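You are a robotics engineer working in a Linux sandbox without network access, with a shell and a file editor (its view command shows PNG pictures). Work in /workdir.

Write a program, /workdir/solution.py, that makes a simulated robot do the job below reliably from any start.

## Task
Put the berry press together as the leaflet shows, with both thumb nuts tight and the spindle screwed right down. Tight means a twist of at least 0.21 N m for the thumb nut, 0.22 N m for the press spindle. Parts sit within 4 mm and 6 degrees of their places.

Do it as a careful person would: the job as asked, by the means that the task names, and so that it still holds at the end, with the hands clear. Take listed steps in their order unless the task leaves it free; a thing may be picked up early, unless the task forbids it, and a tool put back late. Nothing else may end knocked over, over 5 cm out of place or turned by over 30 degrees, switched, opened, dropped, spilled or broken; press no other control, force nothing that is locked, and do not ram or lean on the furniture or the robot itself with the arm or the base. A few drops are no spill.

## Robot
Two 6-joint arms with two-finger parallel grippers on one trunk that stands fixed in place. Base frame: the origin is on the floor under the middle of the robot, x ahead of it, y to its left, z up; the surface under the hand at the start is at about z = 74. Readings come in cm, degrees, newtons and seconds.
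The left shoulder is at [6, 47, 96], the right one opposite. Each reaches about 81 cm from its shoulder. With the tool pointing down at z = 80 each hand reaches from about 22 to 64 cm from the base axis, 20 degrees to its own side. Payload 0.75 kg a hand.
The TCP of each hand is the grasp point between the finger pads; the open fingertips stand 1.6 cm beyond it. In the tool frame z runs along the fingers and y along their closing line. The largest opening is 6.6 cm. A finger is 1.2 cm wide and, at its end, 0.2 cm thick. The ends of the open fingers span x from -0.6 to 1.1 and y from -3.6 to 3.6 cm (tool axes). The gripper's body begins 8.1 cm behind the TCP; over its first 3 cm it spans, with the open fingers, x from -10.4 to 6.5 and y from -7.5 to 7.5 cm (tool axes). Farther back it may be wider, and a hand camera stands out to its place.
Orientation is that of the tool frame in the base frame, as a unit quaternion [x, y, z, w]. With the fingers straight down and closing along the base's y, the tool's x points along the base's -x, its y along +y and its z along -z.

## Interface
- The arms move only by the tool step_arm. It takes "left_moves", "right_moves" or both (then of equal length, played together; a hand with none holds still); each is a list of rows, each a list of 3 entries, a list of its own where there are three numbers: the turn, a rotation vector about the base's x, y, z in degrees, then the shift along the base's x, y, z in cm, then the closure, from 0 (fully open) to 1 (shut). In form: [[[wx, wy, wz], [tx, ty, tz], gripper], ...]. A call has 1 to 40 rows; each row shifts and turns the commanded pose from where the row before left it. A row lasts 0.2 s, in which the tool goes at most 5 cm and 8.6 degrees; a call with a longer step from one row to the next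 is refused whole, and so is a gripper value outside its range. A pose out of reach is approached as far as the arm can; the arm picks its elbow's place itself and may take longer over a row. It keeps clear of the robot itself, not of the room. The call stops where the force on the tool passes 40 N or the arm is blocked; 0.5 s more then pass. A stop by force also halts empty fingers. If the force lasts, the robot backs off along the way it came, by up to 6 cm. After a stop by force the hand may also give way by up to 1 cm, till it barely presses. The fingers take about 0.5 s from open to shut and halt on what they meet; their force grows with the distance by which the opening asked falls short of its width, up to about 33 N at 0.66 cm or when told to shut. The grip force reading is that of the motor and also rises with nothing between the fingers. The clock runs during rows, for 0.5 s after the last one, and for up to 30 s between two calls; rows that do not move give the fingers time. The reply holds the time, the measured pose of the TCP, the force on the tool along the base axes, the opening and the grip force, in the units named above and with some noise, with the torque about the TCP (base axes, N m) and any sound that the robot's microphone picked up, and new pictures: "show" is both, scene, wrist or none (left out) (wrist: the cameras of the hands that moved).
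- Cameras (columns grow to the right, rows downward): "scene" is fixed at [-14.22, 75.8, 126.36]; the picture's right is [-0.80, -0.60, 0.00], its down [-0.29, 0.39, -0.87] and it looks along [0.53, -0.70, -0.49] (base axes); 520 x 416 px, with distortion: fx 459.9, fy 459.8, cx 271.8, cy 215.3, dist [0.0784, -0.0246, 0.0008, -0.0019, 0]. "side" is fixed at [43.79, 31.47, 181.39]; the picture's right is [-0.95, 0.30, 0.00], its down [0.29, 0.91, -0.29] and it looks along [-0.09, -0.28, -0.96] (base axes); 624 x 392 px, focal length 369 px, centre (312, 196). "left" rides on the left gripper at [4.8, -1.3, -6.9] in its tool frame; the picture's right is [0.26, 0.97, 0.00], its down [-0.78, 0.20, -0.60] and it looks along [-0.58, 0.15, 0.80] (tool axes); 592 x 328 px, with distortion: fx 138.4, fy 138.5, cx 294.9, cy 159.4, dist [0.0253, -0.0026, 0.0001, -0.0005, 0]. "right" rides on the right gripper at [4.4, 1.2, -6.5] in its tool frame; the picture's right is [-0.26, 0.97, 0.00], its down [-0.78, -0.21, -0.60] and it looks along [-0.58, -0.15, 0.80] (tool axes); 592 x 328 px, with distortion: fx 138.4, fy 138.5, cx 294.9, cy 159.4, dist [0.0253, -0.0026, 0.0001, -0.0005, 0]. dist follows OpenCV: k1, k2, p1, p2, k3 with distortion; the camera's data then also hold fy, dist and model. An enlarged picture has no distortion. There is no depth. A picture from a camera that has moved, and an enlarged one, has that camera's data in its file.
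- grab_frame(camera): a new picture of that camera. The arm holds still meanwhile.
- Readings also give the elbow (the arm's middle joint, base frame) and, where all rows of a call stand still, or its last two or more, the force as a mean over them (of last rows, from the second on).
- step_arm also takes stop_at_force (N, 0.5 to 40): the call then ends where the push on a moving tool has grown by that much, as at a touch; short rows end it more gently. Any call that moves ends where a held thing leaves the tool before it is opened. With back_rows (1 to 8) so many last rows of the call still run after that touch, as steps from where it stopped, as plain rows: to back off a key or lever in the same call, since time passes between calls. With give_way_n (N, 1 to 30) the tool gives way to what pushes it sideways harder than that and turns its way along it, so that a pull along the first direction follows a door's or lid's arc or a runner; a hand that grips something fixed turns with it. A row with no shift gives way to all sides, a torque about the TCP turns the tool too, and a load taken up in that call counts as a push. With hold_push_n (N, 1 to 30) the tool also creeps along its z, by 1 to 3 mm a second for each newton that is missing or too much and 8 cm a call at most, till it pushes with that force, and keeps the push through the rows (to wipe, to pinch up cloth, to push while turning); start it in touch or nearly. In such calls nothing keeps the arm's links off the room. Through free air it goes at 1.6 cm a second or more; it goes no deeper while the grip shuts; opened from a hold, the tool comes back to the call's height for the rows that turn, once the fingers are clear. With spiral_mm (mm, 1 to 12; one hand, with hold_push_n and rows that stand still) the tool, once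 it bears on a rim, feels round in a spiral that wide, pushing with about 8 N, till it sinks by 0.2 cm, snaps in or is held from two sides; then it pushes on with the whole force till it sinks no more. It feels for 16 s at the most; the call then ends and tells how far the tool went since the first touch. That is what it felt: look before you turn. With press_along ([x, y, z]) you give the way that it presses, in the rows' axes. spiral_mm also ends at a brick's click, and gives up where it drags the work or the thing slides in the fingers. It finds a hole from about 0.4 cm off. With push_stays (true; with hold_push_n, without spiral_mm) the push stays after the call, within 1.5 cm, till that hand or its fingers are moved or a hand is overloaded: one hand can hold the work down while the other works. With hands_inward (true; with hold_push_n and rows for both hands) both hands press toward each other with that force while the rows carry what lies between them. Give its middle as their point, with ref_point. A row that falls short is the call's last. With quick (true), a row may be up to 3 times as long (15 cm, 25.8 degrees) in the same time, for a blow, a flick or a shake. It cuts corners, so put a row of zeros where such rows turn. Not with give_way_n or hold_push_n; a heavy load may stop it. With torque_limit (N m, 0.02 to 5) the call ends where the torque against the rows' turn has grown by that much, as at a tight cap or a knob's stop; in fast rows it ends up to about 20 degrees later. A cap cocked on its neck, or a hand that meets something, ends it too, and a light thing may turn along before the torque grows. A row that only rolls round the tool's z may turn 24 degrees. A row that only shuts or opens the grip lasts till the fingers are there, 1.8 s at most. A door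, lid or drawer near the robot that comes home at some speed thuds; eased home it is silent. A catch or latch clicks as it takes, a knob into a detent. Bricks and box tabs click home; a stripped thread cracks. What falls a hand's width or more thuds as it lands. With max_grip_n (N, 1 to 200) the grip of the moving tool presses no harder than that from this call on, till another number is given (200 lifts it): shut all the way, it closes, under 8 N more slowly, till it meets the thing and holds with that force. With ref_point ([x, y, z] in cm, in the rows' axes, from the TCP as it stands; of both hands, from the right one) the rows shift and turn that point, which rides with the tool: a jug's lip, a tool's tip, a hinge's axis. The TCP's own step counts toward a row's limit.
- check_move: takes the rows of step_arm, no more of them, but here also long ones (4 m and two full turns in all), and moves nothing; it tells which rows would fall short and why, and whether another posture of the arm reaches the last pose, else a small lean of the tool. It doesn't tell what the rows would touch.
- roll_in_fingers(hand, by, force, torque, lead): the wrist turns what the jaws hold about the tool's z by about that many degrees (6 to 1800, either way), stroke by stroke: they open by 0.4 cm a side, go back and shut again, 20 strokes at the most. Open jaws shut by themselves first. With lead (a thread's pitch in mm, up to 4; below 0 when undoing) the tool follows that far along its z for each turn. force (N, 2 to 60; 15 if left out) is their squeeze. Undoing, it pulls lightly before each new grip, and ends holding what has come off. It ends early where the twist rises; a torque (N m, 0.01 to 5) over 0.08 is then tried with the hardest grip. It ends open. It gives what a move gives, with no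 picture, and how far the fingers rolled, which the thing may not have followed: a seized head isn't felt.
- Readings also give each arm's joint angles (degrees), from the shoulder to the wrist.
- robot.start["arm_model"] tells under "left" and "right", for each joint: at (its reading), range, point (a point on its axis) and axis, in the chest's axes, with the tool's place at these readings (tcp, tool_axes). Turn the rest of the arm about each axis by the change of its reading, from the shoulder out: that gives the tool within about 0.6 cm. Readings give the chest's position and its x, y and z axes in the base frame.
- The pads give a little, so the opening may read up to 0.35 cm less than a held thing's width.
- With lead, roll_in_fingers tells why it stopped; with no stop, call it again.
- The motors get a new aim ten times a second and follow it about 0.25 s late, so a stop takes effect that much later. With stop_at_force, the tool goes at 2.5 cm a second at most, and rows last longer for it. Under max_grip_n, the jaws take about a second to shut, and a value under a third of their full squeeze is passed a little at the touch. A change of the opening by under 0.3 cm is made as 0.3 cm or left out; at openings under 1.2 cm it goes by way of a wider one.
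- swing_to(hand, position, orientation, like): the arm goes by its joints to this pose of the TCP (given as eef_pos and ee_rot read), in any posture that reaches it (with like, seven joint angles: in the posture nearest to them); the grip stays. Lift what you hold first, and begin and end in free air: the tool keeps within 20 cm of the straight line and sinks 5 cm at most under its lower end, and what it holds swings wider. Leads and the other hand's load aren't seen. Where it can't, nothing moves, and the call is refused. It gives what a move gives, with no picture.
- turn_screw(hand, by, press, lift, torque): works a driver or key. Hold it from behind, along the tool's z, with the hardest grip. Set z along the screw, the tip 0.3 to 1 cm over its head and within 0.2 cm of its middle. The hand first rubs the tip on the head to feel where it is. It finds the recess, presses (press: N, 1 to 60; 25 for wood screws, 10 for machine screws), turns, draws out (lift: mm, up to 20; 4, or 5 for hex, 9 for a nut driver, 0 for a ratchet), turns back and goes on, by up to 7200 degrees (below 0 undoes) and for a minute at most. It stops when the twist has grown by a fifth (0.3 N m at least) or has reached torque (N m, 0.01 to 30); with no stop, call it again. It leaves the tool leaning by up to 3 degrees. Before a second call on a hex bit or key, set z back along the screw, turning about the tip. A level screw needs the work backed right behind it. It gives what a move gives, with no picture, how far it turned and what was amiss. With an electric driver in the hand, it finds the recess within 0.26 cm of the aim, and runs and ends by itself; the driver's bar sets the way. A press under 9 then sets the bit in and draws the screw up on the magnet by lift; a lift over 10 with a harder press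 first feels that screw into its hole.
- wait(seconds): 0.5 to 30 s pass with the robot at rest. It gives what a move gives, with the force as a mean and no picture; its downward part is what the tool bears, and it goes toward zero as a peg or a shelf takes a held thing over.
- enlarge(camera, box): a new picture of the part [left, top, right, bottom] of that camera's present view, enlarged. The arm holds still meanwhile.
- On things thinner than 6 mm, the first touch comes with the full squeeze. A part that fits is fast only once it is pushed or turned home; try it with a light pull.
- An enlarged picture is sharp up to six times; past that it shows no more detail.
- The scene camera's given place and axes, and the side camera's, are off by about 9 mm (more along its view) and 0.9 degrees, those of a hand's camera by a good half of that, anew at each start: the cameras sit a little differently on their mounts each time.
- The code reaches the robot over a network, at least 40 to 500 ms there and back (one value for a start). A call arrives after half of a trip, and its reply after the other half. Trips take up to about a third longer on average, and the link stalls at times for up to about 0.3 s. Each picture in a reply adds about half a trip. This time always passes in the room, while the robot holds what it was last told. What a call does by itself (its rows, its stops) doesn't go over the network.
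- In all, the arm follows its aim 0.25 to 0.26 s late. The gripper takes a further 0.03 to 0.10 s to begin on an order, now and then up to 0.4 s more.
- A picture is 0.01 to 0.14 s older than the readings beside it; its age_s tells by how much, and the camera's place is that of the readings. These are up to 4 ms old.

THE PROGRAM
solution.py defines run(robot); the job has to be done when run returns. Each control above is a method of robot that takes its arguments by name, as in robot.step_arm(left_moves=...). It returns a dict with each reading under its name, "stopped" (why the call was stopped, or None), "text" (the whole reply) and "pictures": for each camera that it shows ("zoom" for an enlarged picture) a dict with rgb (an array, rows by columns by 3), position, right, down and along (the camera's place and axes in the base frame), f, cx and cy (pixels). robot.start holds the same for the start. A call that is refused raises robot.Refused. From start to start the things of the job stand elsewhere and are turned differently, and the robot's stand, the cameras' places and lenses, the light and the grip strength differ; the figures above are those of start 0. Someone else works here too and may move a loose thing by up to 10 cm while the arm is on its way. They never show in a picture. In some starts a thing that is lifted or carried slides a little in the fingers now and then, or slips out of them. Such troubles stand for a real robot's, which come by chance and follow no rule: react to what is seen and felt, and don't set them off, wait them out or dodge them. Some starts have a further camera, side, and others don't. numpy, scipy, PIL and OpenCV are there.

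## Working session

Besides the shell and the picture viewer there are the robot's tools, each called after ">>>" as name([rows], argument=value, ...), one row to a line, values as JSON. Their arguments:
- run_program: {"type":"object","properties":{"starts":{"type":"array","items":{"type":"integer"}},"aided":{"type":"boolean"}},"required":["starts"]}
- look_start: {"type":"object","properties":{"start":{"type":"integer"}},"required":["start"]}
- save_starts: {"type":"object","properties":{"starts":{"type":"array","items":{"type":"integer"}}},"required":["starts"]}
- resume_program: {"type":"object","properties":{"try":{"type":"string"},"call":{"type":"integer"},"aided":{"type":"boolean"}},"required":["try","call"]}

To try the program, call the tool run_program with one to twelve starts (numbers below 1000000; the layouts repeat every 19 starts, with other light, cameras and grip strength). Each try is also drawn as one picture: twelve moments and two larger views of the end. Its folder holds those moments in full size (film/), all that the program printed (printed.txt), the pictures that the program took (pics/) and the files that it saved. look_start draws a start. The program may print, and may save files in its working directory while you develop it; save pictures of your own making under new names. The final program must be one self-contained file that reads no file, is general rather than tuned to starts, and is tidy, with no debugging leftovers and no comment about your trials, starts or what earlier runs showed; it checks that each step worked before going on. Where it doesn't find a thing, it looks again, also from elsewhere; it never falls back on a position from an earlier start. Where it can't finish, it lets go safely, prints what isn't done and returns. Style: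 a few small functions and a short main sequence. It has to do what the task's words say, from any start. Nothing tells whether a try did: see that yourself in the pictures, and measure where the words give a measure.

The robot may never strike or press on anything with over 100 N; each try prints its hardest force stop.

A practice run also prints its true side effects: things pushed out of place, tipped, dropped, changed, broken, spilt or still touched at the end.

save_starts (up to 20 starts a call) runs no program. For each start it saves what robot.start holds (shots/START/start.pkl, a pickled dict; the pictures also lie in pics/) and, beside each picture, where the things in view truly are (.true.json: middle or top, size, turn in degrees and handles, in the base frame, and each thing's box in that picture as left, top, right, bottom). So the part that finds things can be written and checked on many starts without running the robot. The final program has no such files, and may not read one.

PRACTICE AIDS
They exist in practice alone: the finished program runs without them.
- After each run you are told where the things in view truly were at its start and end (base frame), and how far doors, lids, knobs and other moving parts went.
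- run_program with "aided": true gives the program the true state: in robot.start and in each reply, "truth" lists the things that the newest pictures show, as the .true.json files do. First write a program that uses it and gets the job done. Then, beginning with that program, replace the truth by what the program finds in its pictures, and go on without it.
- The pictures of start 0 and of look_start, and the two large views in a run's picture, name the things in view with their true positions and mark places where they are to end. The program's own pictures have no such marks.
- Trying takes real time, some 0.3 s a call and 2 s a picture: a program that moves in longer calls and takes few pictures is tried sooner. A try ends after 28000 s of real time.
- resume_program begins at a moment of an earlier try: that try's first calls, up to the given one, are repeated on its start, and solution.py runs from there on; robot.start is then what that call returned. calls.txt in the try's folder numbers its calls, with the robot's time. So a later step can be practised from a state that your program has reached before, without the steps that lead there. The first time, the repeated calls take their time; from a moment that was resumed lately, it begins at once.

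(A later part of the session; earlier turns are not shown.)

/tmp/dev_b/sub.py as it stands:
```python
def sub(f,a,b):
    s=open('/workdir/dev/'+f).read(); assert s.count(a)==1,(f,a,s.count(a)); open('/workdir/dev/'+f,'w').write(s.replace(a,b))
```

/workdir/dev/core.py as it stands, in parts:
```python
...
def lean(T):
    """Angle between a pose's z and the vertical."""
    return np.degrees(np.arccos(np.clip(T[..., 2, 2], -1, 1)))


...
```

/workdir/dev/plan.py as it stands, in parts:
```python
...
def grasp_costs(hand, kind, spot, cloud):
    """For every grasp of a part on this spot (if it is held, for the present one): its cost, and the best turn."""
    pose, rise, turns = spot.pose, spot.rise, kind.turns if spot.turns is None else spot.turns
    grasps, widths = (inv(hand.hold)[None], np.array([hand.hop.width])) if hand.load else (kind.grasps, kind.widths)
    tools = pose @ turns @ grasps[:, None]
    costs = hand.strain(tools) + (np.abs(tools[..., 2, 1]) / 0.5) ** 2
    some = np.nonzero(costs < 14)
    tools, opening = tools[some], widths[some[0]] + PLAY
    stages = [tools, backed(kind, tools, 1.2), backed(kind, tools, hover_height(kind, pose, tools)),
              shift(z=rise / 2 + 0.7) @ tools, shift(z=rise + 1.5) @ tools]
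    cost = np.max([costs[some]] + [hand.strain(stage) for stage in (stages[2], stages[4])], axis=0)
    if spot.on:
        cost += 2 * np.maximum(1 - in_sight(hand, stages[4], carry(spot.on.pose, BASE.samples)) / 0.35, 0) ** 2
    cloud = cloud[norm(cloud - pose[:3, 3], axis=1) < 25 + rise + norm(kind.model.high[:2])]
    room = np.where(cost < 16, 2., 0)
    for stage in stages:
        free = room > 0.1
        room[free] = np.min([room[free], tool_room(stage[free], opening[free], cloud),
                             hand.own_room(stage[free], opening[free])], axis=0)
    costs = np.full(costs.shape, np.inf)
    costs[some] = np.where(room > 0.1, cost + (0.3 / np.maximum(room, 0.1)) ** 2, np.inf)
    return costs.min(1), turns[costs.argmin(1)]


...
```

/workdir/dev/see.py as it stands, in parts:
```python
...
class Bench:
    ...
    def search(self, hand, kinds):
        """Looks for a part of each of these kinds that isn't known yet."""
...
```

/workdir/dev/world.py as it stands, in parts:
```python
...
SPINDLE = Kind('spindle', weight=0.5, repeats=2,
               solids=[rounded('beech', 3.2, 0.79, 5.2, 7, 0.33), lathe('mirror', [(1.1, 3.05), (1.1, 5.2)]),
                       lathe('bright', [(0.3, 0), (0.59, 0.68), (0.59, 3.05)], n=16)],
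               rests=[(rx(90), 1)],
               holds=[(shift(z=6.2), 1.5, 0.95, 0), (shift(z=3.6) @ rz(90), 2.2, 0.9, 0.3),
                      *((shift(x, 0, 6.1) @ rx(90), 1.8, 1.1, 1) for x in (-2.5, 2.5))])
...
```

```bash
cd /workdir; cat dev/act.py dev/main.py
```

```text
from see import *


# ------------------------------------------------------------------ getting about, and finding things

PARKED = np.array([0, -5, 90, 0, 80, 0.])
LOOKOUTS = [(-12, 18, 0), (-9, -14, 0), (-12, -28, 0), (4, -30, 0), (-14, -5, 0), (-8, -40, 0),
            (-8, 40, 0), (5, 25, 0), (10, 0, 0)]
FAINT = 0.3  # with less support than this a part isn't where it is believed to be


def park(bench, hand):
    if norm(hand.read - PARKED) > 10:
        hand.follow(route(hand, PARKED, bench.cloud(hand.load)))


def travel(bench, hand, tool):
    """Takes a hand to a pose, or to somewhat above it where that is too narrow to go blind. The other makes way."""
    park(bench, bench.hands[hand is bench.hands[0]])
    cloud, rises = bench.cloud(hand.load), np.arange(0, 9, 1.)
    tools = nudge(tool, np.outer(rises, [0, 0, 1, 0, 0, 0]))
    worth = np.minimum(clearance(hand, tools, cloud), 2) - rises / 15 - 2 * np.isinf(hand.strain(tools))
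    hand.follow(route(hand, hand.joints_for(tools[worth.argmax()]), cloud))


def get_bearings(bench):
    """Calibrates each hand's camera on its fingers, and finds all cameras' places from the board."""
    for hand in bench.hands:
        views = [hand.picture()]
        bench.calibrate(views)
        for opening in (1.5, 3.5):
            hand.open_to(opening)
            views.append(hand.picture(carry(hand.pose, grid([-1, 1.5], [-2.5, 2.5], [-3, 2]))))
        bench.calibrate(views)
        hand.open_to(WIDEST)
        bench.look(hand)
    for hand in bench.hands:
        park(bench, hand)
    if bench.set_eye() < FAINT:
        raise Mishap('the board is not made out')
    bench.lookouts = list(LOOKOUTS)
    return True


def missing(bench):
    return [kind for kind in (HOOP, BEAM, RAM, POST, STAVE, SPINDLE, NUT)
            for _ in range(len(bench.seats[kind]) - sum(part.kind is kind for part in bench.parts))]


def view_from_above(bench, target, distance, slant=0):
    """Brings the nearer hand's camera over a place; returns that hand, or None if neither gets there."""
    for hand in sorted(bench.hands, key=lambda hand: norm(carry(hand.stand, hand.shoulder) - target)):
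        tool = viewpoint(hand, target, distance, bench.cloud(), slant)
        if tool is not None:
            travel(bench, hand, tool)
            return hand


def survey(bench):
    """Looks from one lookout after another till all parts are known."""
    while bench.lookouts and missing(bench):
        hand = view_from_above(bench, bench.lookouts.pop(0), 30, RNG.uniform(0, 35) * bool(bench.mishaps))
        if hand:
            if hand.opening < WIDEST - 0.5:
                hand.open_to(WIDEST)
            bench.search(hand, missing(bench))


def forget(bench, part):
    """Gives a part up as lost, to be sought around where it was last."""
    x, y, _ = part.middle
    bench.parts.remove(part)
    bench.lost.append(part)
    bench.lookouts = [(x + dx, y + dy, 0) for dx, dy in ((0, 0), (-7, 0), (7, 0), (0, -9), (0, 9))] + LOOKOUTS


# ------------------------------------------------------------------ handling

def take_hold(bench, hop):
    """Brings the fingers round the part, as the pictures show it, and shuts them, which centres and squares it."""
    def tool(back=0):
        return backed(part.kind, part.pose @ hop.grasp, back)

    hand, part, pinch = hop.hand, hop.part, shift(PAD_X, 0, 1)
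    height = hover_height(part.kind, part.pose, tool())
    if hand.opening > hop.width + PLAY + 0.3:
        hand.open_to(hop.width + PLAY)
    travel(bench, hand, tool(height))
    if hand.opening < hop.width + PLAY - 0.15:
        hand.open_to(hop.width + PLAY)
    fixed = hop.source.rise or part.seat
    part.loosen(spread(0.05 if fixed else 0.25, 1))
    needed = FAINT if fixed else max(FAINT, 0.55 - 0.1 * bench.mishaps)
    for _ in range(3):
        if bench.check(hand, part) < needed and part is not bench.base:
            forget(bench, part)
            raise Mishap(f'the {part.kind.name} is not where it was')
        if part.strayed_from(hop.source.pose) > 2:
            raise Mishap(f'the {part.kind.name} lies otherwise than planned')
        off = hand.off(tool(height))
        hand.move(tool(height), 0.25)
        if off < 1.2:
            break
    hand.hop = hop
    hand.move(tool(), 0.2, pace=0.8)
    hand.open_to(0, tool())
    if abs(hand.opening - hop.width + 0.15) > 0.35:
        raise Mishap(f'the fingers missed the {part.kind.name}')
    x, _, z, _, swing, _ = gap(shift(), inv(hand.pose @ pinch) @ tool() @ pinch)
    return pinch @ shift(x, 0, z) @ ry(swing) @ inv(hop.grasp @ pinch)


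def pick_up(bench, hop):
    hand, part = hop.hand, hop.part
    hand.hold, hand.load, part.doubt = take_hold(bench, hop), part, 0
    part.loosen(spread((0.15, 0.05, 0.15), (2, 2, 1.5), inv(hand.hold) @ shift(PAD_X, 0, 1)))
    hand.follow(hand.line(shift(z=hop.source.rise + 2) @ hand.pose, pace=0.8), free=not hop.source.rise)


def let_go(hand):
    """Opens the fingers and takes them clear."""
    hop, hand.hop, hand.load = hand.hop, None, None
    hand.open_to(np.clip(hop.width + PLAY, hand.opening, hand.opening + PLAY + 0.4))
    height = hover_height(hop.part.kind, hop.part.pose, hand.pose)
    hand.follow(hand.line(backed(hop.part.kind, hand.pose, height), pace=0.8))


def watch_load(bench, hop):
    """Finds how the load lies in the fingers, and where its spot is."""
    hand, part = hop.hand, hop.part
    part.loosen(spread((0.1, 0.02, 0.1), (0.7, 2, 0.5), inv(hand.hold) @ shift(PAD_X, 0, 1)))
    brim = carry(shift(z=hop.spot.rise) @ hop.spot.pose @ hop.turn, part.kind.model.corners * [1.3, 1.3, 0])
    bench.look(hand, part, brim)
    slid = gap(hop.grasp, inv(hand.hold))
    if (norm(slid[:3]) > 0.9 or norm(slid[3:]) > 10) and heights(hop)[1] > 0.33:
        hand.hop = hop._replace(grasp=inv(hand.hold))
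        raise Mishap(f'the {part.kind.name} has slid in the fingers')


def heights(hop):
    """How far the lowest and the highest edge of the part's foot are over its spot."""
    over = (carry(hop.part.pose, hop.part.kind.foot) - carry(hop.spot.pose @ hop.turn, hop.part.kind.foot))[:, 2]
    return over.min(), over.max()


def sink(hand, bottom, rise):
    """Goes down onto a pose in steps, so short that it never presses hard, till it is there or the load is held up."""
    while (before := hand.pose[2, 3] - bottom[2, 3]) > -0.1:
        wanted = min(np.clip((rise - before) / 3, 0.8, 2), max(before + 0.3, 0.6))
        hand.follow(hand.line(shift(z=before - wanted) @ bottom, pace=0.5), free=False)
        if before - hand.pose[2, 3] + bottom[2, 3] < 0.35 * wanted or hand.force[2] > 12:
            break


def wiggle_down(hand, bottom):
    """Presses the load lightly on toward a pose, leading it round in small circles, so that it gets past an edge."""
    k, height = np.arange(1, 21)[:, None], hand.pose[2, 3] - bottom[2, 3]
    waves = np.cos(2 * np.pi * (k + [0, 1.25, 0, 0, 0, 0]) / [5, 5, 1, 1, 1, 7])
    steps = waves * [0.35, 0.35, 0, 0, 0, 1.8] * np.minimum(np.minimum(k / 5, 1), (20 - k) / 3)
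    steps[:, 2:3] = height - min(1.7, height + 0.5) * np.minimum(k / 12, 1)
    hand.follow(hand.joints_for(nudge(bottom @ hand.hold, steps) @ inv(hand.hold)), free=False)


def lift_off(hop, height):
    """Lifts the load, if it is at its spot, till its foot is this far over that."""
    if norm((hop.part.pose - hop.spot.pose)[:2, 3]) < 3:
        hop.hand.follow(hop.hand.line(shift(z=max(height - heights(hop)[0], 0)) @ hop.hand.pose, pace=0.6), free=False)


def lower(bench, hop):
    """Lowers the load onto its spot. Held up within, it is wiggled; held up on the brim, it is lifted and aimed anew.

    The new aims lie nearer to and farther from the fixed camera, the direction that the pictures tell least well."""
    def tool(height, aside=(0, 0)):
        return shift(*aside, height) @ hop.spot.pose @ hop.turn @ inv(hand.hold)

    hand, rise = hop.hand, hop.spot.rise
    travel(bench, hand, tool(rise + 4))
    watch_load(bench, hop)
    for attempt, farther in enumerate((0, 0, 0.12, -0.12, 0.25, -0.25, 0)):
        scatter = RNG.standard_normal(2) * 0.025 * min(attempt, 2)
        aside = farther * unit((hop.spot.pose - bench.eye.pose)[:2, 3]) + scatter
        if heights(hop)[0] > rise:
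            hand.move(tool(rise + 1.1), 0.25)
            watch_load(bench, hop)
            hand.move(tool(rise + 0.45, aside), 0.09 if rise else 0.3, pace=0.5)
            hand.follow(hand.line(tool(rise - 0.4, aside), pace=0.4), free=False)
        sink(hand, tool(0, aside), rise)
        if 0.3 < heights(hop)[1] < rise - 0.6:
            wiggle_down(hand, tool(0))
            sink(hand, tool(0), rise)
        bench.base.loosen(sliding(0.1))
        watch_load(bench, hop)
        low, high = heights(hop)
        if high < 0.33:
            return
        lift_off(hop, rise + 1 if high > rise - 0.6 else low + 0.8 * (attempt % 2))
    raise Mishap(f'the {hop.part.kind.name} does not go down')


def put_down(bench, hop):
    """Lowers the load, lets it go, and looks where it has come to rest."""
    hand, part = hop.hand, hop.part
    hand.hop = hop
    lower(bench, hop)
    let_go(hand)
    part.pose, part.doubt = hop.spot.pose @ hop.turn, 0
    part.loosen(spread((0.1, 0.1, 0.2), 2))
    if bench.check(hand, part) < FAINT:
        forget(bench, part)


def put_away(bench, hop):
    """Puts down a load after a mishap: where it was to go, else on a free spot, at the worst just as it hangs."""
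    part, cloud = hop.part, bench.cloud(hop.part)
    lift_off(hop, hop.spot.rise + 2)
    onward = (bench.mishaps < 3 and plan_onward(bench, hop, [hop.spot])
              or plan_onward(bench, hop, parking(bench, part, cloud))
              or plan_onward(bench, hop, free_places(bench, part.kind, part.as_it_is, cloud)))
    put_down(bench, onward or hop._replace(spot=hop.source, turn=shift()))


def free_hands(bench):
    """After a mishap: gives up what fell, puts down what is still held, and takes the fingers clear."""
    for hand in bench.hands:
        hop, part = hand.hop, hand.load
        if part and not hand.holding:
            (fallen,), _ = dropped(part.kind, part.pose[None], [part.middle[:2]], bench.base.pose)
            part.pose = hop.spot.pose @ hop.turn if norm((part.pose - hop.spot.pose)[:2, 3]) < 1.5 else fallen
            forget(bench, part)
        elif part:
            put_away(bench, hop)
        if hand.hop:
            let_go(hand)


# ------------------------------------------------------------------ the steps of the job
# Each is repeated till it tells that it is done.

def shift_part(bench, parts, goals):
    """Makes the first hop of the way of one of these parts to one of the goals."""
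    hop = plan(bench, parts, goals, whim=min(bench.mishaps, 3))
    if not hop:
        forget(bench, parts[0])
        raise Mishap(f'no grasp is found for the {parts[0].kind.name}')
    pick_up(bench, hop)
    put_down(bench, hop)


def set_aside(bench, part, way=np.zeros((0, 2))):
    """Moves a part to a free place. A beam on its side is let go half turned back, so that it comes to lie flat."""
    rest = BEAM.grounded(ry(45)) if part.kind is BEAM and lean(part.pose) > 60 else part.kind.parks[0][0]
    taken = np.vstack([bench.cloud(part), np.c_[way, np.ones(len(way))]])
    shift_part(bench, [part], free_places(bench, part.kind, rest, taken))


def make_room(bench):
    """Clears the base's way."""
    _, blockers, swept = way_in(bench)
    if blockers:
        set_aside(bench, blockers[0], swept)
    return not blockers


def slide_base(bench, place, within):
    """Pulls or pushes the base toward a place."""
    base = bench.base
    if norm(place - base.pose[:2, 3]) < within:
        return True
    hop, way = plan_slide(bench, place, 4 * bench.mishaps)
    if not hop:
        raise Mishap('no grasp is found for the base')
    take_hold(bench, hop)
    start, before = hop.hand.pose, base.pose
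    hop.hand.haul(way)
    x, y, _ = (hop.hand.pose - start)[:3, 3] @ base.pose[:3, :3]
    bench.adjust(base, np.array([x, y, 0, 0, 0, 0]))
    base.stray = np.zeros(6)
    base.loosen(sliding(0.7))
    let_go(hop.hand)
    bench.look(hop.hand, base)
    if base.strayed_from(before) < 0.3:
        raise Mishap('the base does not move')


def fill(bench, kind, seat, deeper=0.55):
    """Brings a part of this kind into its seat, where it may lie that much deeper."""
    parts = bench.loose(kind)
    for part in parts:
        step = gap(seat.pose, kind.nearest(part.pose, seat.pose) if seat.turns is None else part.pose)
        if norm(step[:2]) < 0.35 and -deeper < step[2] < 0.35 and norm(step[3:5 + (seat.turns is None)]) < 5:
            part.seat = seat
            return True
    if not parts:
        bench.lookouts = list(LOOKOUTS)
        raise Mishap(f'no {kind.name} is to be seen')
    fallen = [part for part in parts if lean(part.pose) > 60]
    if kind is BEAM and fallen:
        set_aside(bench, parts[0])
    else:
        shift_part(bench, fallen[:1] if kind is STAVE and fallen and bench.mishaps < 4 else parts, [seat])


def turn_once(bench, part, most):
    """One clockwise stroke on a nut or the spindle. Tells after how many degrees the twist stopped it, if it did."""
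    def screwed(angle):
        return axis @ shift(z=-pitch * angle / 360) @ rz(-angle) @ inv(axis)

    hop, angle = plan_stroke(bench, part)
    if not hop:
        raise Mishap(f'no grasp is found to turn the {part.kind.name}')
    hand, (pitch, end) = hop.hand, THREADS[part.kind]
    hold, start = take_hold(bench, hop), hand.pose
    axis, pace = shift(*(start @ hold)[:3, 3]), 7.5 if part.pose[2, 3] > end + 0.25 else 5
    tools = [screwed(a) @ start for a in np.r_[2, np.arange(pace, min(angle, most) + 1, pace)]]
    stopped = hand.follow(hand.joints_for(np.array(tools)), free=False, torque_limit=0.29)
    turned, held = (10 - heading(hand.pose @ inv(start))) % 360 - 10, hand.holding
    part.pose = part.pose @ shift(z=-pitch * turned / 360) @ rz(-turned)
    let_go(hand)
    part.loosen(spread(0.1, (1, 1, 6 if held else 30)))
    bench.base.loosen(sliding(0.15 if held else 0.7))
    return turned if stopped and held else None


def tighten(bench, kind, seat, stops):
    """Turns till the part is right down and two strokes in a row have met the twist's limit, the second at once."""
    part = next((part for part in bench.parts if part.seat is seat), None)
    if not part:
        fill(bench, kind, seat, 1.3)
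        return False
    stops.append(turn_once(bench, part, 270 if set(stops[-2:]) <= {None} else 60))
    return len(stops) > 1 and None not in stops[-2:] and stops[-1] < 40 and part.pose[2, 3] < THREADS[kind][1] + 0.3


def persist(bench, step, *args):
    """Repeats a step till it is done, setting things right after each mishap; gives up after too many of them."""
    bench.mishaps = 0
    for _ in range(45):
        try:
            free_hands(bench)
            survey(bench)
            if step(bench, *args):
                return True
        except bench.troubles as mishap:
            bench.mishaps += 1
            print('Trying again:', mishap)
            if bench.mishaps > 7:
                break
    return False
from act import *


# ------------------------------------------------------------------ the job

def steps(bench):
    """What is to be done, in the leaflet's order: each step's name, function and arguments."""
    yield 'finding the board', get_bearings
    yield 'clearing the way for the base', make_room
    for stop in way_in(bench)[0]:
        yield 'drawing the base within reach', slide_base, stop, 1.2
    for kind in SEATS:
        for seat in filling_order(bench, kind):
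            yield f'fitting a {kind.name}', fill, kind, seat
            if kind in THREADS:
                yield f'tightening a {kind.name}', tighten, kind, seat, []
    yield 'pushing the base back to its place', slide_base, np.zeros(2), 4.2


def withdraw(bench):
    """Puts down whatever is held, and takes both hands away."""
    for _ in range(4):
        try:
            free_hands(bench)
            for hand in bench.hands:
                park(bench, hand)
            return
        except bench.troubles as mishap:
            print('While withdrawing:', mishap)
    for hand in bench.hands:
        hand.open_to(WIDEST)


def out_of_place(bench):
    """The names of the fitted parts that the fixed camera no longer shows in their seats."""
    press = bench.riders(bench.base)
    view = bench.eye.picture(np.vstack([part.corners for part in press]))
    groups = {kind.name: [bench.index(part) for part in press if part.kind is kind] for kind in SEATS}
    return [name for name, group in groups.items()
            if group and len(view.outline(bench.scene(view), group).point) > 30 and bench.support(view, group) < 0.2]


def run(robot):
    bench = Bench(robot)
    failed = next((name for name, *step in steps(bench) if not persist(bench, *step)), None)
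    withdraw(bench)
    undone = [f'{failed} and all that comes after it'] if failed else []
    undone += [f'a {name} is out of its place' for name in out_of_place(bench)]
    print('Not done: ' + '; '.join(undone) + '.' if undone else 'The press is put together.')
```

```bash
cd /workdir; cat full.sh build.sh rs.sh; cat dev/lab.py dev/job.py dev/e8.py; cat dev/offl2.py; ls runs | tail -30
```

```text
#!/bin/bash
cd /workdir; ./build.sh core.py world.py arm.py plan.py see.py act.py main.py lab.py job.py e8.py && python solution.py && echo built
#!/bin/bash
# usage: build.sh file1 file2 ... -> solution.py
( echo "import os; os.environ['OMP_NUM_THREADS']=os.environ['OPENBLAS_NUM_THREADS']='1'"; for f in "$@"; do grep -v -E '^from (vis|kin2|geo|base0|core|world|arm|plan|see|act|lab|main) import' dev/$f; done ) > solution.py
#!/bin/bash
# rs.sh RUN N [until] : build a resuming solution
cat > /workdir/dev/er.py <<P
UNTIL='$3'
@guarded
def run(robot):
    bench,*_=resume(robot,'$1/ck$2.pkl')
    print('left:',job(bench,False))
    withdraw(bench)
P
cd /workdir; ./build.sh core.py world.py arm.py plan.py see.py act.py main.py lab.py job.py er.py && python solution.py
from main import *
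import pickle,time,os,sys,functools,traceback
np.set_printoptions(precision=2,suppress=True,linewidth=220)
KINDS={k.name:k for k in [*SEATS,BASE]}; KIND={'oak stave':STAVE,'basket hoop':HOOP,'press ram':RAM,'hollow post':POST,'press beam':BEAM,'thumb nut':NUT,'press spindle':SPINDLE}
BASES={0:(45,7),7:(45,7),10:(45,7),1:(45,2),11:(45,2),2:(50,-8),3:(40,-8),15:(40,-8),4:(40,2),5:(40,2),8:(40,2),6:(55,-3),9:(45,-13),16:(45,-13),12:(45,-3),13:(45,-3),14:(55,2),17:(55,2),18:(45,-8)}
class L: n=0; t=0; truth=[]; robot=None; bench=None; k=0; f=None; start=0; last={}
def log(*a):
    if L.f is None: L.f=open('log.txt','a')
    print(f'[{L.n} {L.t:.0f}s]',*a,file=L.f,flush=True)
class Rec:
    def __init__(s,robot):
        s.r=robot; s.start=robot.start; s.Refused=robot.Refused; L.robot=s; L.truth=robot.start.get('truth',[])
        L.start=int(os.getcwd().split('start')[-1])
    def __getattr__(s,n):
        f=getattr(s.r,n)
        def g(**k):
            r=f(**k); L.n+=1; L.t=r.get('t',L.t); L.truth=r.get('truth') or L.truth
            if 't' in r: L.last=r
            if r.get('stopped'): log('STOPPED',r['stopped'])
            for line in r.get('text','').split('\n'):
                if 'sound' in line.lower() or 'heard' in line.lower(): log('SOUND',line)
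            return r
        return g
def true_of(part):
    T=L.truth['things'] if isinstance(L.truth,dict) else L.truth
    c=[(np.array(t['centre'])-[*BASES[L.start%19],75.2]-part.middle,t) for t in T if KIND.get(t['name']) is part.kind and 'centre' in t]
    if not c: return ''
    d,t=min(c,key=lambda x:norm(x[0])); return f"true-est {d} tilt {t['tilt']} yaw {t['yaw']}"
class Pk(pickle.Pickler):
    def persistent_id(s,o):
        if isinstance(o,Kind): return ('kind',o.name)
        if o is L.robot and o is not None: return ('robot',)
        if isinstance(o,type) and issubclass(o,Exception) and o is not np.linalg.LinAlgError: return ('exc',o is Mishap)
class Up(pickle.Unpickler):
    def persistent_load(s,p): return KINDS[p[1]] if p[0]=='kind' else (Mishap if p[1] or not L.robot else L.robot.Refused) if p[0]=='exc' else L.robot
    def find_class(s,m,n): return globals()[n] if n in globals() and not m.startswith(('numpy','scipy')) else super().find_class(m,n)
class Box: pass
def dump(o,name):
    mod=sys.modules.setdefault(Bench.__module__,Box())
    for c in (Bench,Eye,Hand,Part,View,Spot,Hop,Edges): setattr(mod,c.__name__,c)
    with open(name,'wb') as f: Pk(f).dump(o)
def load(name): return Up(open(name,'rb')).load()
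def checkpoint(bench,*more): dump((L.n,bench,*more),f'ck{L.n}.pkl'); log('CHECKPOINT')
def draw(bench,view,wanted=None,s=1):
    sc=bench.scene(view); e=view.outline(sc,wanted if wanted is not None else range(1,len(GROUND)+len(bench.parts)+2),4)
    im=cv2.resize(np.clip(view.rgb,0,255).astype(np.uint8),None,fx=s,fy=s,interpolation=cv2.INTER_CUBIC)
    if len(e.point):
        _,miss,w=view.match(e,4)
        for p,m,ww in zip((view.project(e.point)+.5)*s-.5,miss,w):
            cv2.circle(im,(int(round(p[0])),int(round(p[1]))),1 if s>1 or view.f[0]>200 else 0,(0,255,0) if abs(m)<max(1.2,view.f[0]/250) and ww>.3 else (255,0,0),-1)
    return im
def wrap(owner,name,after=None,before=None):
    f=globals()[name] if owner is None else getattr(owner,name)
    @functools.wraps(f)
    def g(*a,**k):
        pre=before(*a,**k) if before else None
        r=f(*a,**k)
        if after: after(r,pre,*a,**k)
        return r
    if owner is None: globals()[name]=g
    else: setattr(owner,name,g)
SEEN=[]
def snap(bench,tag=''):
    os.makedirs('ov',exist_ok=True)
    if SEEN:
        im=np.hstack([cv2.resize(x,(x.shape[1]*328//x.shape[0],328),interpolation=cv2.INTER_AREA) for x in (draw(bench,v) for v in SEEN[-3:])]); cv2.putText(im,f'{L.n} {tag}',(5,322),0,.5,(255,255,0),1)
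        cv2.imwrite(f'ov/{L.n:04d}.jpg',im[...,::-1])
    SEEN.clear()
def slim(v):
    import copy
    w=copy.copy(v); w.maps={}; w.rgb=np.clip(v.rgb+.5,0,255).astype(np.uint8); return w
def keep(bench,views,*more):
    os.makedirs('st',exist_ok=True)
    for h in (*bench.hands,bench.eye): h.lens.rgb=None; h.lens.valid=None
    dump((bench,[slim(v) for v in views],*more),f'st/{L.n:04d}.pkl'); pickle.dump(L.truth,open(f'st/{L.n:04d}.truth','wb'))
def restore(name):
    b,views,*more=load(name)
    for v in views: v.rgb=v.rgb.astype(np.float32)
    return (b,views,*more)
def instrument():
    for c in Hand,Eye: wrap(c,'picture',lambda r,pre,*a,**k:([v.maps.clear() for v in SEEN[:-2]],SEEN.append(r)))
    wrap(Bench,'set_eye',lambda r,pre,b:(log(f'eye q{r:.2f}',gap(pre,b.eye.pose),gap(shift(),b.base.pose)),keep(b,SEEN[-3:]),snap(b)),lambda b:b.eye.pose)
    def looked(r,pre,b,hand,part=None,*a,**k):
        r=max(b.support(v,[b.index(part)]) for v in r[1:]) if part else 0
        log(f'look {hand.side[0]} b{L.bearing:.2f} q{r:.2f} hand',gap(pre[0],hand.pose),*([part.kind.name,gap(pre[1],part.pose),'at',part.middle,f'lean {lean(part.pose):.1f}',true_of(part)] if part else []),'base',gap(shift(),b.base.pose)[[0,1,5]])
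        keep(b,SEEN[-3:],b.parts.index(part) if part else None); snap(b,f'q{r:.2f}')
    wrap(Bench,'look',looked,lambda b,hand,part=None,*a,**k:(hand.pose,part.pose if part else None))
    def ident(r,pre,b,views,kind):
        view=views[0]
        if r[1] is None or len(views)<2: return
        log(f'identify {kind.name} q{r[0]:.2f}',r[1].middle,f'lean {lean(r[1].pose):.0f}',true_of(r[1])); keep(b,views,kind)
        b.parts.append(r[1]); os.makedirs('ov',exist_ok=True); cv2.imwrite(f'ov/{L.n:04d}i.jpg',np.hstack([cv2.resize(x,(x.shape[1]*328//x.shape[0],328)) for x in (draw(b,v,[b.index(r[1])]) for v in views)])[...,::-1]); b.parts.pop()
    wrap(Bench,'identify',ident)
    wrap(Bench,'pin',lambda r,pre,b,t,v,w,wi,en:log(f'pin {t.side if t in b.hands else t.kind.name} q{r:.2f}',gap(pre,t.pose)) if wi and (r<.35 or norm(gap(pre,t.pose)[:3])>1) else 0,lambda b,t,*a:t.pose)
    wrap(Bench,'pin',lambda r,pre,b,t,*a:setattr(L,'bearing',r) if t in b.hands else 0)
    def fol(r,pre,h,path,*a,**k):
        log(f'  follow {len(path)} miss',gap(h.tool_at(path[-1]),h.pose),'F',h.force.round(1),'M',L.last.get(h.side+'_ft_torque'),'lead',h.lead[1:3],*(['foot',h.load.pose[:3,3]] if h.load else []))
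    wrap(Hand,'follow',fol)
    wrap(Hand,'haul',lambda r,pre,h,way:log('HAUL',way,gap(pre,h.pose),'F',h.force.round(1),h.opening),lambda h,*a:h.pose)
    wrap(Hand,'send',lambda r,pre,h,rows,*a,**k:log('   send',h.pose[:3,3],'F',h.force.round(1),h.opening) if len(rows)==3 else 0)
    wrap(Hand,'open_to',lambda r,pre,h,o,*a,**k:log(f'  open {o:.2f} -> {h.opening} F{L.last[h.side+"_grasp_force"]}',gap(pre,h.pose)),lambda h,*a,**k:h.pose)
    def planned(r,pre,b,parts,goals,*a,**k):
        log('PLAN',parts[0].kind.name,*((r.part.middle,r.hand.side,r.width,f'tilt {180-lean(r.part.pose@r.grasp):.0f}>{180-lean((r.spot.pose@r.turn)@r.grasp):.0f} to',(r.spot.pose@r.turn)[:3,3],r.hand.joints_for((r.spot.pose@r.turn)@r.grasp).round()) if r else ['NONE']))
    wrap(None,'plan',planned)
    wrap(None,'plan_stroke',lambda r,pre,b,p:log('STROKE',p.kind.name,p.pose[:3,3],r[1],*([r[0].hand.side,f'tilt {180-lean(r[0].grasp):.0f}'] if r[0] else [])))
    wrap(None,'turn_once',lambda r,pre,b,p,m:log('TURNED',r))
    wrap(None,'forget',lambda r,pre,b,p:log('FORGET',p.kind.name,p.middle,true_of(p)))
    init=Mishap.__init__
    Mishap.__init__=lambda s,*a:(init(s,*a),log('MISHAP',*a))[0]
def resume(robot,path):
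    Rec(robot); L.n,*r=load('/workdir/runs/'+path); return r
def guarded(f):
    @functools.wraps(f)
    def g(robot):
        instrument()
        try: f(robot)
        except SystemExit: pass
        except Exception: t=traceback.format_exc(); log(t); print('CRASH',t[-350:])
    return g
def job(bench,fresh=True):
    begun=any(p.seat for p in bench.parts); moved=norm(bench.base.pose[:2,3])>1
    for name,step,*a in steps(bench):
        if not fresh:
            if step is get_bearings or step is make_room and (begun or moved) or name.startswith('drawing') and begun: continue
            if step is fill and any(p.seat is a[1] for p in bench.parts): continue
            if step is tighten and a[0] is NUT and sum(p.kind is NUT and bool(p.seat) for p in bench.parts)==2 and all(p.pose[2,3]<15.15 for p in bench.parts if p.kind is NUT): continue
        if step is fill and a[0].name==UNTIL: return 'until'
        if not persist(bench,step,*a): return name
UNTIL=None
@guarded
def run(robot):
    bench=Bench(Rec(robot))
    print('left:',job(bench))
    withdraw(bench); print(out_of_place(bench))
    import resource; log('RSS',resource.getrusage(0).ru_maxrss//1024)
import os; os.environ['OMP_NUM_THREADS']=os.environ['OPENBLAS_NUM_THREADS']='1'
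from offl import *
from see import *
class Fake:
    def __init__(s,n): s.start=pickle.load(open(f'/workdir/shots/{n}/start.pkl','rb'))
def parts_of(s):
    out=[Part(BASE,shift(),0)]
    for t in truth(s):
        k=KIND[t['name']]; c=np.array(t['centre'])-[*B[s],75.2]; R=rz(t['yaw']+(90 if k in(HOOP,BEAM) else 0))
        if k is SPINDLE and t['tilt']: R=R@rx(t['tilt'])
        elif t['tilt']: R=(rx(t['tilt']*-np.sign(c[1])) if abs(c[1])>38 else ry(-t['tilt']))@R
        out.append(Part(k,shift(*c)@R@shift(*-k.model.middle),0))
    return out
def bench_of(s):
    b=Bench.__new__(Bench); base=shift(-B[s][0],-B[s][1],-75.2); b.hands=[Hand(Fake(s),h,base) for h in('left','right')]; b.parts=parts_of(s); b.base=b.parts[0]
    b.seats={kind: [Spot(place, rise, on=b.base, turns=ANY_WAY if kind is SPINDLE else None) for place in places] for kind, (places, rise) in SEATS.items()}
    return b
def tell(hop):
    if hop is None: return ' NONE'
    part=hop.part; u,v=part.pose@hop.grasp,(hop.spot.pose@hop.turn)@hop.grasp; q=hop.hand.joints_for(v)
    return f" {hop.hand.side[0].upper()}{hop.width*10:.0f}/{180-lean(u):.0f}"+(f">{180-lean(v):.0f}" if abs(lean(u)-lean(v))>3 else '')+(f"e{q[2]:.0f}" if q[2]<33 else '')+(f"p{q[4]:.0f}" if q[4]<25 else '')
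if __name__=='__main__':
 only=[a for a in sys.argv[1:] if not a.isdigit()]
 for s in (int(a) for a in sys.argv[1:] if a.isdigit()):
    t0=time.time(); b=bench_of(s); stops,blockers,way=way_in(b); line=f'{s} {B[s]} {stops[0]} {stops[1]}'
    for p in blockers:
        hop=plan(b,[p],free_places(b,p.kind,p.kind.parks[0][0] if lean(p.pose)<60 or p.kind is not BEAM else BEAM.grounded(ry(45)),np.vstack([b.cloud(p),np.c_[way,np.ones(len(way))]]),0)); line+=' '+p.kind.name+tell(hop)
        if hop: p.pose=hop.spot.pose@hop.turn
    def slide(place,within):
        t=''
        for _ in range(6):
            if norm(place-b.base.pose[:2,3])<within: break
            hop,w=plan_slide(b,place,0); t+=tell(hop)+f'{w[:2]}'
            if not hop: break
            for p in b.riders(b.base): p.pose=shift(*w)@p.pose
        return t
    line+=' BASE'+slide(stops[0],1)+slide(stops[1],1)
    for kind,seats in b.seats.items():
        if not only or kind.name in only:
          line+=f' {kind.name.upper()}:'
          for seat in filling_order(b,kind):
            for n in range(5):
              parts=b.loose(kind); goals=[seat]
              if kind is BEAM and lean(parts[0].pose)>60: goals=free_places(b,BEAM,BEAM.grounded(ry(45)),b.cloud(*parts),0)
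              hop=plan(b,parts,goals); line+=tell(hop)
              if hop is None: break
              part=hop.part; part.pose=(hop.spot.pose@hop.turn)
              if hop.spot is seat: part.seat=hop.spot; line+=f'#{seats.index(hop.spot)}'; break
              elif hop.spot in goals: part.pose=shift(*part.middle[:2])@rz(np.degrees(np.arctan2(-part.pose[0,1],part.pose[1,1])))
        for x,p in zip([x for x in seats if not any(p.seat is x for p in b.parts)],b.loose(kind)): p.seat,p.pose=x,x.pose
    line+=' BACK'+slide(np.zeros(2),4)
    print(line,f'{time.time()-t0:.0f}s',flush=True)
038_start67
038_start70
038_start72
039_start76
039_start77
039_start78
039_start80
039_start82
039_start86
039_start87
039_start89
039_start91
039_start93
040_start93
041_start93
042_start93
043_start1000
043_start1001
044_start1002
044_start1003
044_start1004
044_start1005
044_start1006
044_start1007
044_start1008
044_start1009
044_start1010
045_start1006
046_start1006
047_start1006
```

```bash
cd /workdir/dev; (timeout 500 python offl2.py 0 1 2 3 4 5 6 7 8 9 spindle beam > /tmp/a0.txt 2>&1 &) ; timeout 500 python offl2.py 10 11 12 13 14 15 16 17 18 spindle beam > /tmp/a1.txt 2>&1; sleep 8; cat /tmp/a0.txt /tmp/a1.txt | sed -E 's/BASE.* BEAM:/BEAM:/; s/BACK.*//'
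```

```text
0 (45, 7) [-0.  0.] [-2.  2.] BEAM: L32/8#0 SPINDLE: R22/15>75#0 
1 (45, 2) [-2.  0.] [-5.5  3.5] beam L32/0 BEAM: L32/0#0 SPINDLE: R18/0 R22/22>68#0 
2 (50, -8) [-2. -0.] [-5. -3.] BEAM: R32/30#0 SPINDLE: R18/0 R22/15>75#0 
3 (40, -8) [-0.  0.] [-0.  0.] BEAM: L32/15 R32/0#0 SPINDLE: R22/15>75#0 
4 (40, 2) [-0.  0.] [-2.5  2.5] BEAM: L32/15#0 SPINDLE: R15/22#0 
5 (40, 2) [-0.  0.] [-2.5  2.5] BEAM: L32/0#0 SPINDLE: R22/15>75#0 
6 (55, -3) [-0. -0.] [-9. -9.] ram R24/0 BEAM: L32/0 R32/0#0 SPINDLE: R15/8#0 
7 (45, 7) [-0.  0.] [-2.  2.] BEAM: L32/18>0#0 SPINDLE: R18/0 L22/15>75#0 
8 (40, 2) [-0.  0.] [-2.5  2.5] BEAM: L32/0#0 SPINDLE: R15/22#0 
9 (45, -13) [-0.  0.] [-0.  0.] BEAM: L32/0 R32/0#0 SPINDLE: R18/0 R22/15>75#0 
10 (45, 7) [-0.  0.] [-2.  2.] BEAM: L32/0#0 SPINDLE: R18/0 L22/15>75#0 
11 (45, 2) [-2.5  0. ] [-6.   3.5] BEAM: L32/32>0#0 SPINDLE: R15/30#0 
12 (45, -3) [-2. -0.] [-5. -3.] BEAM: L32/30#0 SPINDLE: R15/8#0 
13 (45, -3) [-2. -0.] [-5. -3.] BEAM: R32/30#0 SPINDLE: R22/15>75#0 
14 (55, 2) [-9.  0.] [-14.   5.] beam L32/0 BEAM: L32/0#0 SPINDLE: R22/23>45 R22/15>75#0 
15 (40, -8) [-0.  0.] [-0.  0.] BEAM: L32/38#0 SPINDLE: R22/15>75#0 
16 (45, -13) [-0.  0.] [-0.  0.] BEAM: R32/22#0 SPINDLE: R22/6>15 R22/15>75#0 
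17 (55, 2) [-9.  0.] [-14.   5.] beam L20/2>45 BEAM: L32/45>0#0 SPINDLE: R15/30#0 
18 (45, -8) [-0. -0.] [-1.5 -1.5] BEAM: L20/3>45 R32/22#0 SPINDLE: R18/0 R22/15>75#0 
```

```bash
cd /workdir; for s in 1000 1001; do echo == $s; cat runs/043_start$s/printed.txt | cut -c1-150 | head -20; done; for s in 1002 1003 1004 1005 1006 1007 1008 1009 1010; do echo == $s; cat runs/044_start$s/printed.txt | cut -c1-150 | head -20; done
```

```text
== 1000
The press is put together.
== 1001
The press is put together.
== 1002
Trying again: the post has slid in the fingers
Trying again: the spindle is not where it was
The press is put together.
== 1003
Trying again: the hoop has slid in the fingers
The press is put together.
== 1004
Trying again: the hoop lies otherwise than planned
Trying again: stopped in row 10 (right hand): the force on the tool passed its limit at 40 N (the readings are from after the stop); the commanded pos
Trying again: the hoop slipped out of the fingers
Trying again: no grasp is found for the hoop
Trying again: no grasp is found for the hoop
Trying again: no grasp is found for the hoop
Trying again: no grasp is found for the hoop
Trying again: no grasp is found for the hoop
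Not done: fitting a hoop and all that comes after it.
== 1005
The press is put together.
== 1006
Trying again: stopped in row 4 (right hand): the force on the tool passed its limit at 40 N (the readings are from after the stop); the commanded pose
Trying again: stopped in row 5 (right hand): the force on the tool passed its limit at 40 N (the readings are from after the stop); the commanded pose
Trying again: stopped in row 5 (right hand): the force on the tool passed its limit at 40 N (the readings are from after the stop); the commanded pose
Trying again: stopped in row 4 (right hand): the force on the tool passed its limit at 40 N (the readings are from after the stop); the commanded pose
Trying again: the spindle lies otherwise than planned
Not done: fitting a spindle and all that comes after it; a hoop is out of its place; a ram is out of its place.
== 1007
Trying again: the nut is not where it was
The press is put together.
== 1008
Trying again: the beam lies otherwise than planned
The press is put together.
== 1009
Trying again: the stave has slid in the fingers
Trying again: stopped in row 6 (right hand): the force on the tool passed its limit at 40 N (the readings are from after the stop); the commanded pose
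Trying again: stopped in row 6 (right hand): the force on the tool passed its limit at 40 N (the readings are from after the stop); the commanded pose
Trying again: stopped in row 6 (right hand): the force on the tool passed its limit at 40 N (the readings are from after the stop); the commanded pose
Trying again: stopped in row 6 (right hand): the force on the tool passed its limit at 40 N (the readings are from after the stop); the commanded pose
Trying again: stopped in row 5 (right hand): the force on the tool passed its limit at 40 N (the readings are from after the stop); the commanded pose
Trying again: stopped in row 5 (right hand): the force on the tool passed its limit at 40 N (the readings are from after the stop); the commanded pose
Trying again: the nut lies otherwise than planned
Trying again: the spindle slipped out of the fingers
The press is put together.
== 1010
Trying again: the spindle is not where it was
The press is put together.
```

```bash
cd /workdir/dev; cat sub.py; python - <<'E'
from sub import sub
sub('plan.py',"""    costs = np.full(costs.shape, np.inf)
    costs[some] = np.where""","""    if spot.on and kind is SPINDLE:  # a level gripper hangs down close beside the hoop
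        cost += 25 * (lean(tools) < 125)
    costs = np.full(costs.shape, np.inf)
    costs[some] = np.where""")
E
(timeout 500 python offl2.py 0 1 2 3 5 7 spindle > /tmp/a0.txt 2>&1 &) ; timeout 500 python offl2.py 9 10 13 14 15 16 18 spindle > /tmp/a1.txt 2>&1; sleep 3; cat /tmp/a0.txt /tmp/a1.txt | sed -E 's/BASE.* SPINDLE:/SPINDLE:/; s/BACK.*//'
```

```text
def sub(f,a,b):
    s=open('/workdir/dev/'+f).read(); assert s.count(a)==1,(f,a,s.count(a)); open('/workdir/dev/'+f,'w').write(s.replace(a,b))
0 (45, 7) [-0.  0.] [-2.  2.] SPINDLE: R22/15>75#0 
1 (45, 2) [-2.  0.] [-5.5  3.5] beam L32/0 SPINDLE: R18/0 R22/22>68#0 
2 (50, -8) [-2. -0.] [-5. -3.] SPINDLE: R18/0 R22/15>75#0 
3 (40, -8) [-0.  0.] [-0.  0.] SPINDLE: R22/15>75#0 
5 (40, 2) [-0.  0.] [-2.5  2.5] SPINDLE: R22/15>75#0 
7 (45, 7) [-0.  0.] [-2.  2.] SPINDLE: R18/0 L22/15>75#0 
9 (45, -13) [-0.  0.] [-0.  0.] SPINDLE: R18/0 R22/15>75#0 
10 (45, 7) [-0.  0.] [-2.  2.] SPINDLE: R18/0 L22/15>75#0 
13 (45, -3) [-2. -0.] [-5. -3.] SPINDLE: R22/15>75#0 
14 (55, 2) [-9.  0.] [-14.   5.] beam L32/0 SPINDLE: R22/23>45 R22/15>75#0 
15 (40, -8) [-0.  0.] [-0.  0.] SPINDLE: R22/15>75#0 
16 (45, -13) [-0.  0.] [-0.  0.] SPINDLE: R22/6>15 R22/15>75#0 
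18 (45, -8) [-0. -0.] [-1.5 -1.5] SPINDLE: R18/0 R22/15>75#0 
```

```bash
cd /workdir; cp dev_bak_043/plan.py dev/plan.py; python - <<'E'
import glob,re
for f in sorted(glob.glob('runs/03[4-9]*/log.txt')):
    L=open(f).read().split('\n'); last=None; out=[]; tilt=''
    for i,l in enumerate(L):
        if 'PLAN spindle' in l:
            m=re.search(r'tilt (\S+)',l); tilt=m.group(1) if m else ''
        if ' look ' in l and 'spindle' in l:
            m=re.search(r'at \[(.*?)\] lean (\S+)(.*?)base',l)
            if m:
                z=float(m.group(1).split()[2]); t=re.search(r'true-est \[(.*?)\] tilt (\S+)',m.group(3))
                cur=(z,float(m.group(2)),(round(z+float(t.group(1).split()[2]),2),t.group(2)) if t else None)
                if last=='open' and prev[0]>14: out.append(f'{tilt} before z{prev[0]} lean{prev[1]} true{prev[2]} after z{cur[0]} lean{cur[1]} true{cur[2]}')
                prev=cur; last='look'
        if 'STROKE spindle' in l: break
        if '  open ' in l and last=='look' and not ' open 0.00' in l: last='open'
    for o in out: print(f.split('/')[1],o)
E
```

```text
034_start19 31>67 before z16.51 lean0.8 true(16.5, '0') after z16.94 lean1.9 true(16.5, '0')
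034_start21 22>67 before z16.81 lean0.7 true(16.7, '1') after z16.57 lean0.6 true(16.5, '0')
034_start23 22>22 before z16.58 lean0.3 true(16.5, '0') after z16.57 lean0.4 true(16.5, '0')
034_start24 9>83 before z16.5 lean0.3 true(16.5, '0') after z16.5 lean0.3 true(16.5, '0')
034_start26 16>75 before z16.74 lean0.1 true(16.6, '2') after z16.57 lean0.8 true(16.5, '0')
037_start41 9>82 before z16.52 lean0.7 true(16.5, '0') after z16.51 lean0.7 true(16.5, '0')
037_start46 24>22 before z16.88 lean0.3 true(16.8, '1') after z16.53 lean0.2 true(16.5, '0')
037_start47 9>82 before z16.78 lean0.9 true(16.8, '1') after z16.52 lean0.9 true(16.5, '0')
037_start50 8>7 before z16.92 lean0.4 true(16.9, '0') after z16.53 lean0.4 true(16.5, '0')
037_start52 9>83 before z16.69 lean0.5 true(16.7, '1') after z16.54 lean0.7 true(16.5, '0')
037_start54 7>82 before z16.8 lean0.9 true(16.8, '2') after z16.51 lean6.9 true(16.5, '7')
037_start54 4>7 before z16.51 lean6.9 true(16.5, '7') after z16.5 lean7.1 true(16.5, '7')
037_start54 4>7 before z16.58 lean2.2 true(16.6, '2') after z16.5 lean0.6 true(16.5, '0')
037_start55 31>30 before z16.94 lean0.1 true(16.9, '0') after z15.52 lean0.4 true(15.5, '0')
037_start56 16>75 before z16.85 lean0.3 true(16.8, '1') after z16.55 lean0.5 true(16.5, '0')
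039_start76 10>82 before z16.51 lean0.9 true(16.5, '0') after z16.52 lean0.3 true(16.5, '0')
039_start77 9>82 before z16.49 lean0.7 true(16.5, '0') after z16.51 lean0.6 true(16.5, '0')
039_start78 9>82 before z16.55 lean0.4 true(16.5, '0') after z16.55 lean0.5 true(16.5, '0')
039_start80 19>22 before z16.51 lean0.4 true(16.5, '0') after z16.51 lean0.6 true(16.5, '0')
039_start82 8>7 before z16.51 lean0.5 true(16.5, '0') after z16.51 lean0.6 true(16.5, '0')
039_start86 9>82 before z16.52 lean0.4 true(16.5, '0') after z16.53 lean0.9 true(16.5, '0')
039_start87 30>30 before z16.53 lean0.3 true(16.5, '0') after z16.52 lean0.2 true(16.5, '0')
039_start89 23>68 before z16.52 lean0.5 true(16.5, '0') after z16.56 lean0.7 true(16.5, '0')
039_start91 8>83 before z16.48 lean0.5 true(16.5, '0') after z16.49 lean0.6 true(16.5, '0')
039_start93 31>30 before z16.53 lean0.4 true(16.5, '0') after z16.53 lean0.5 true(16.5, '0')
```

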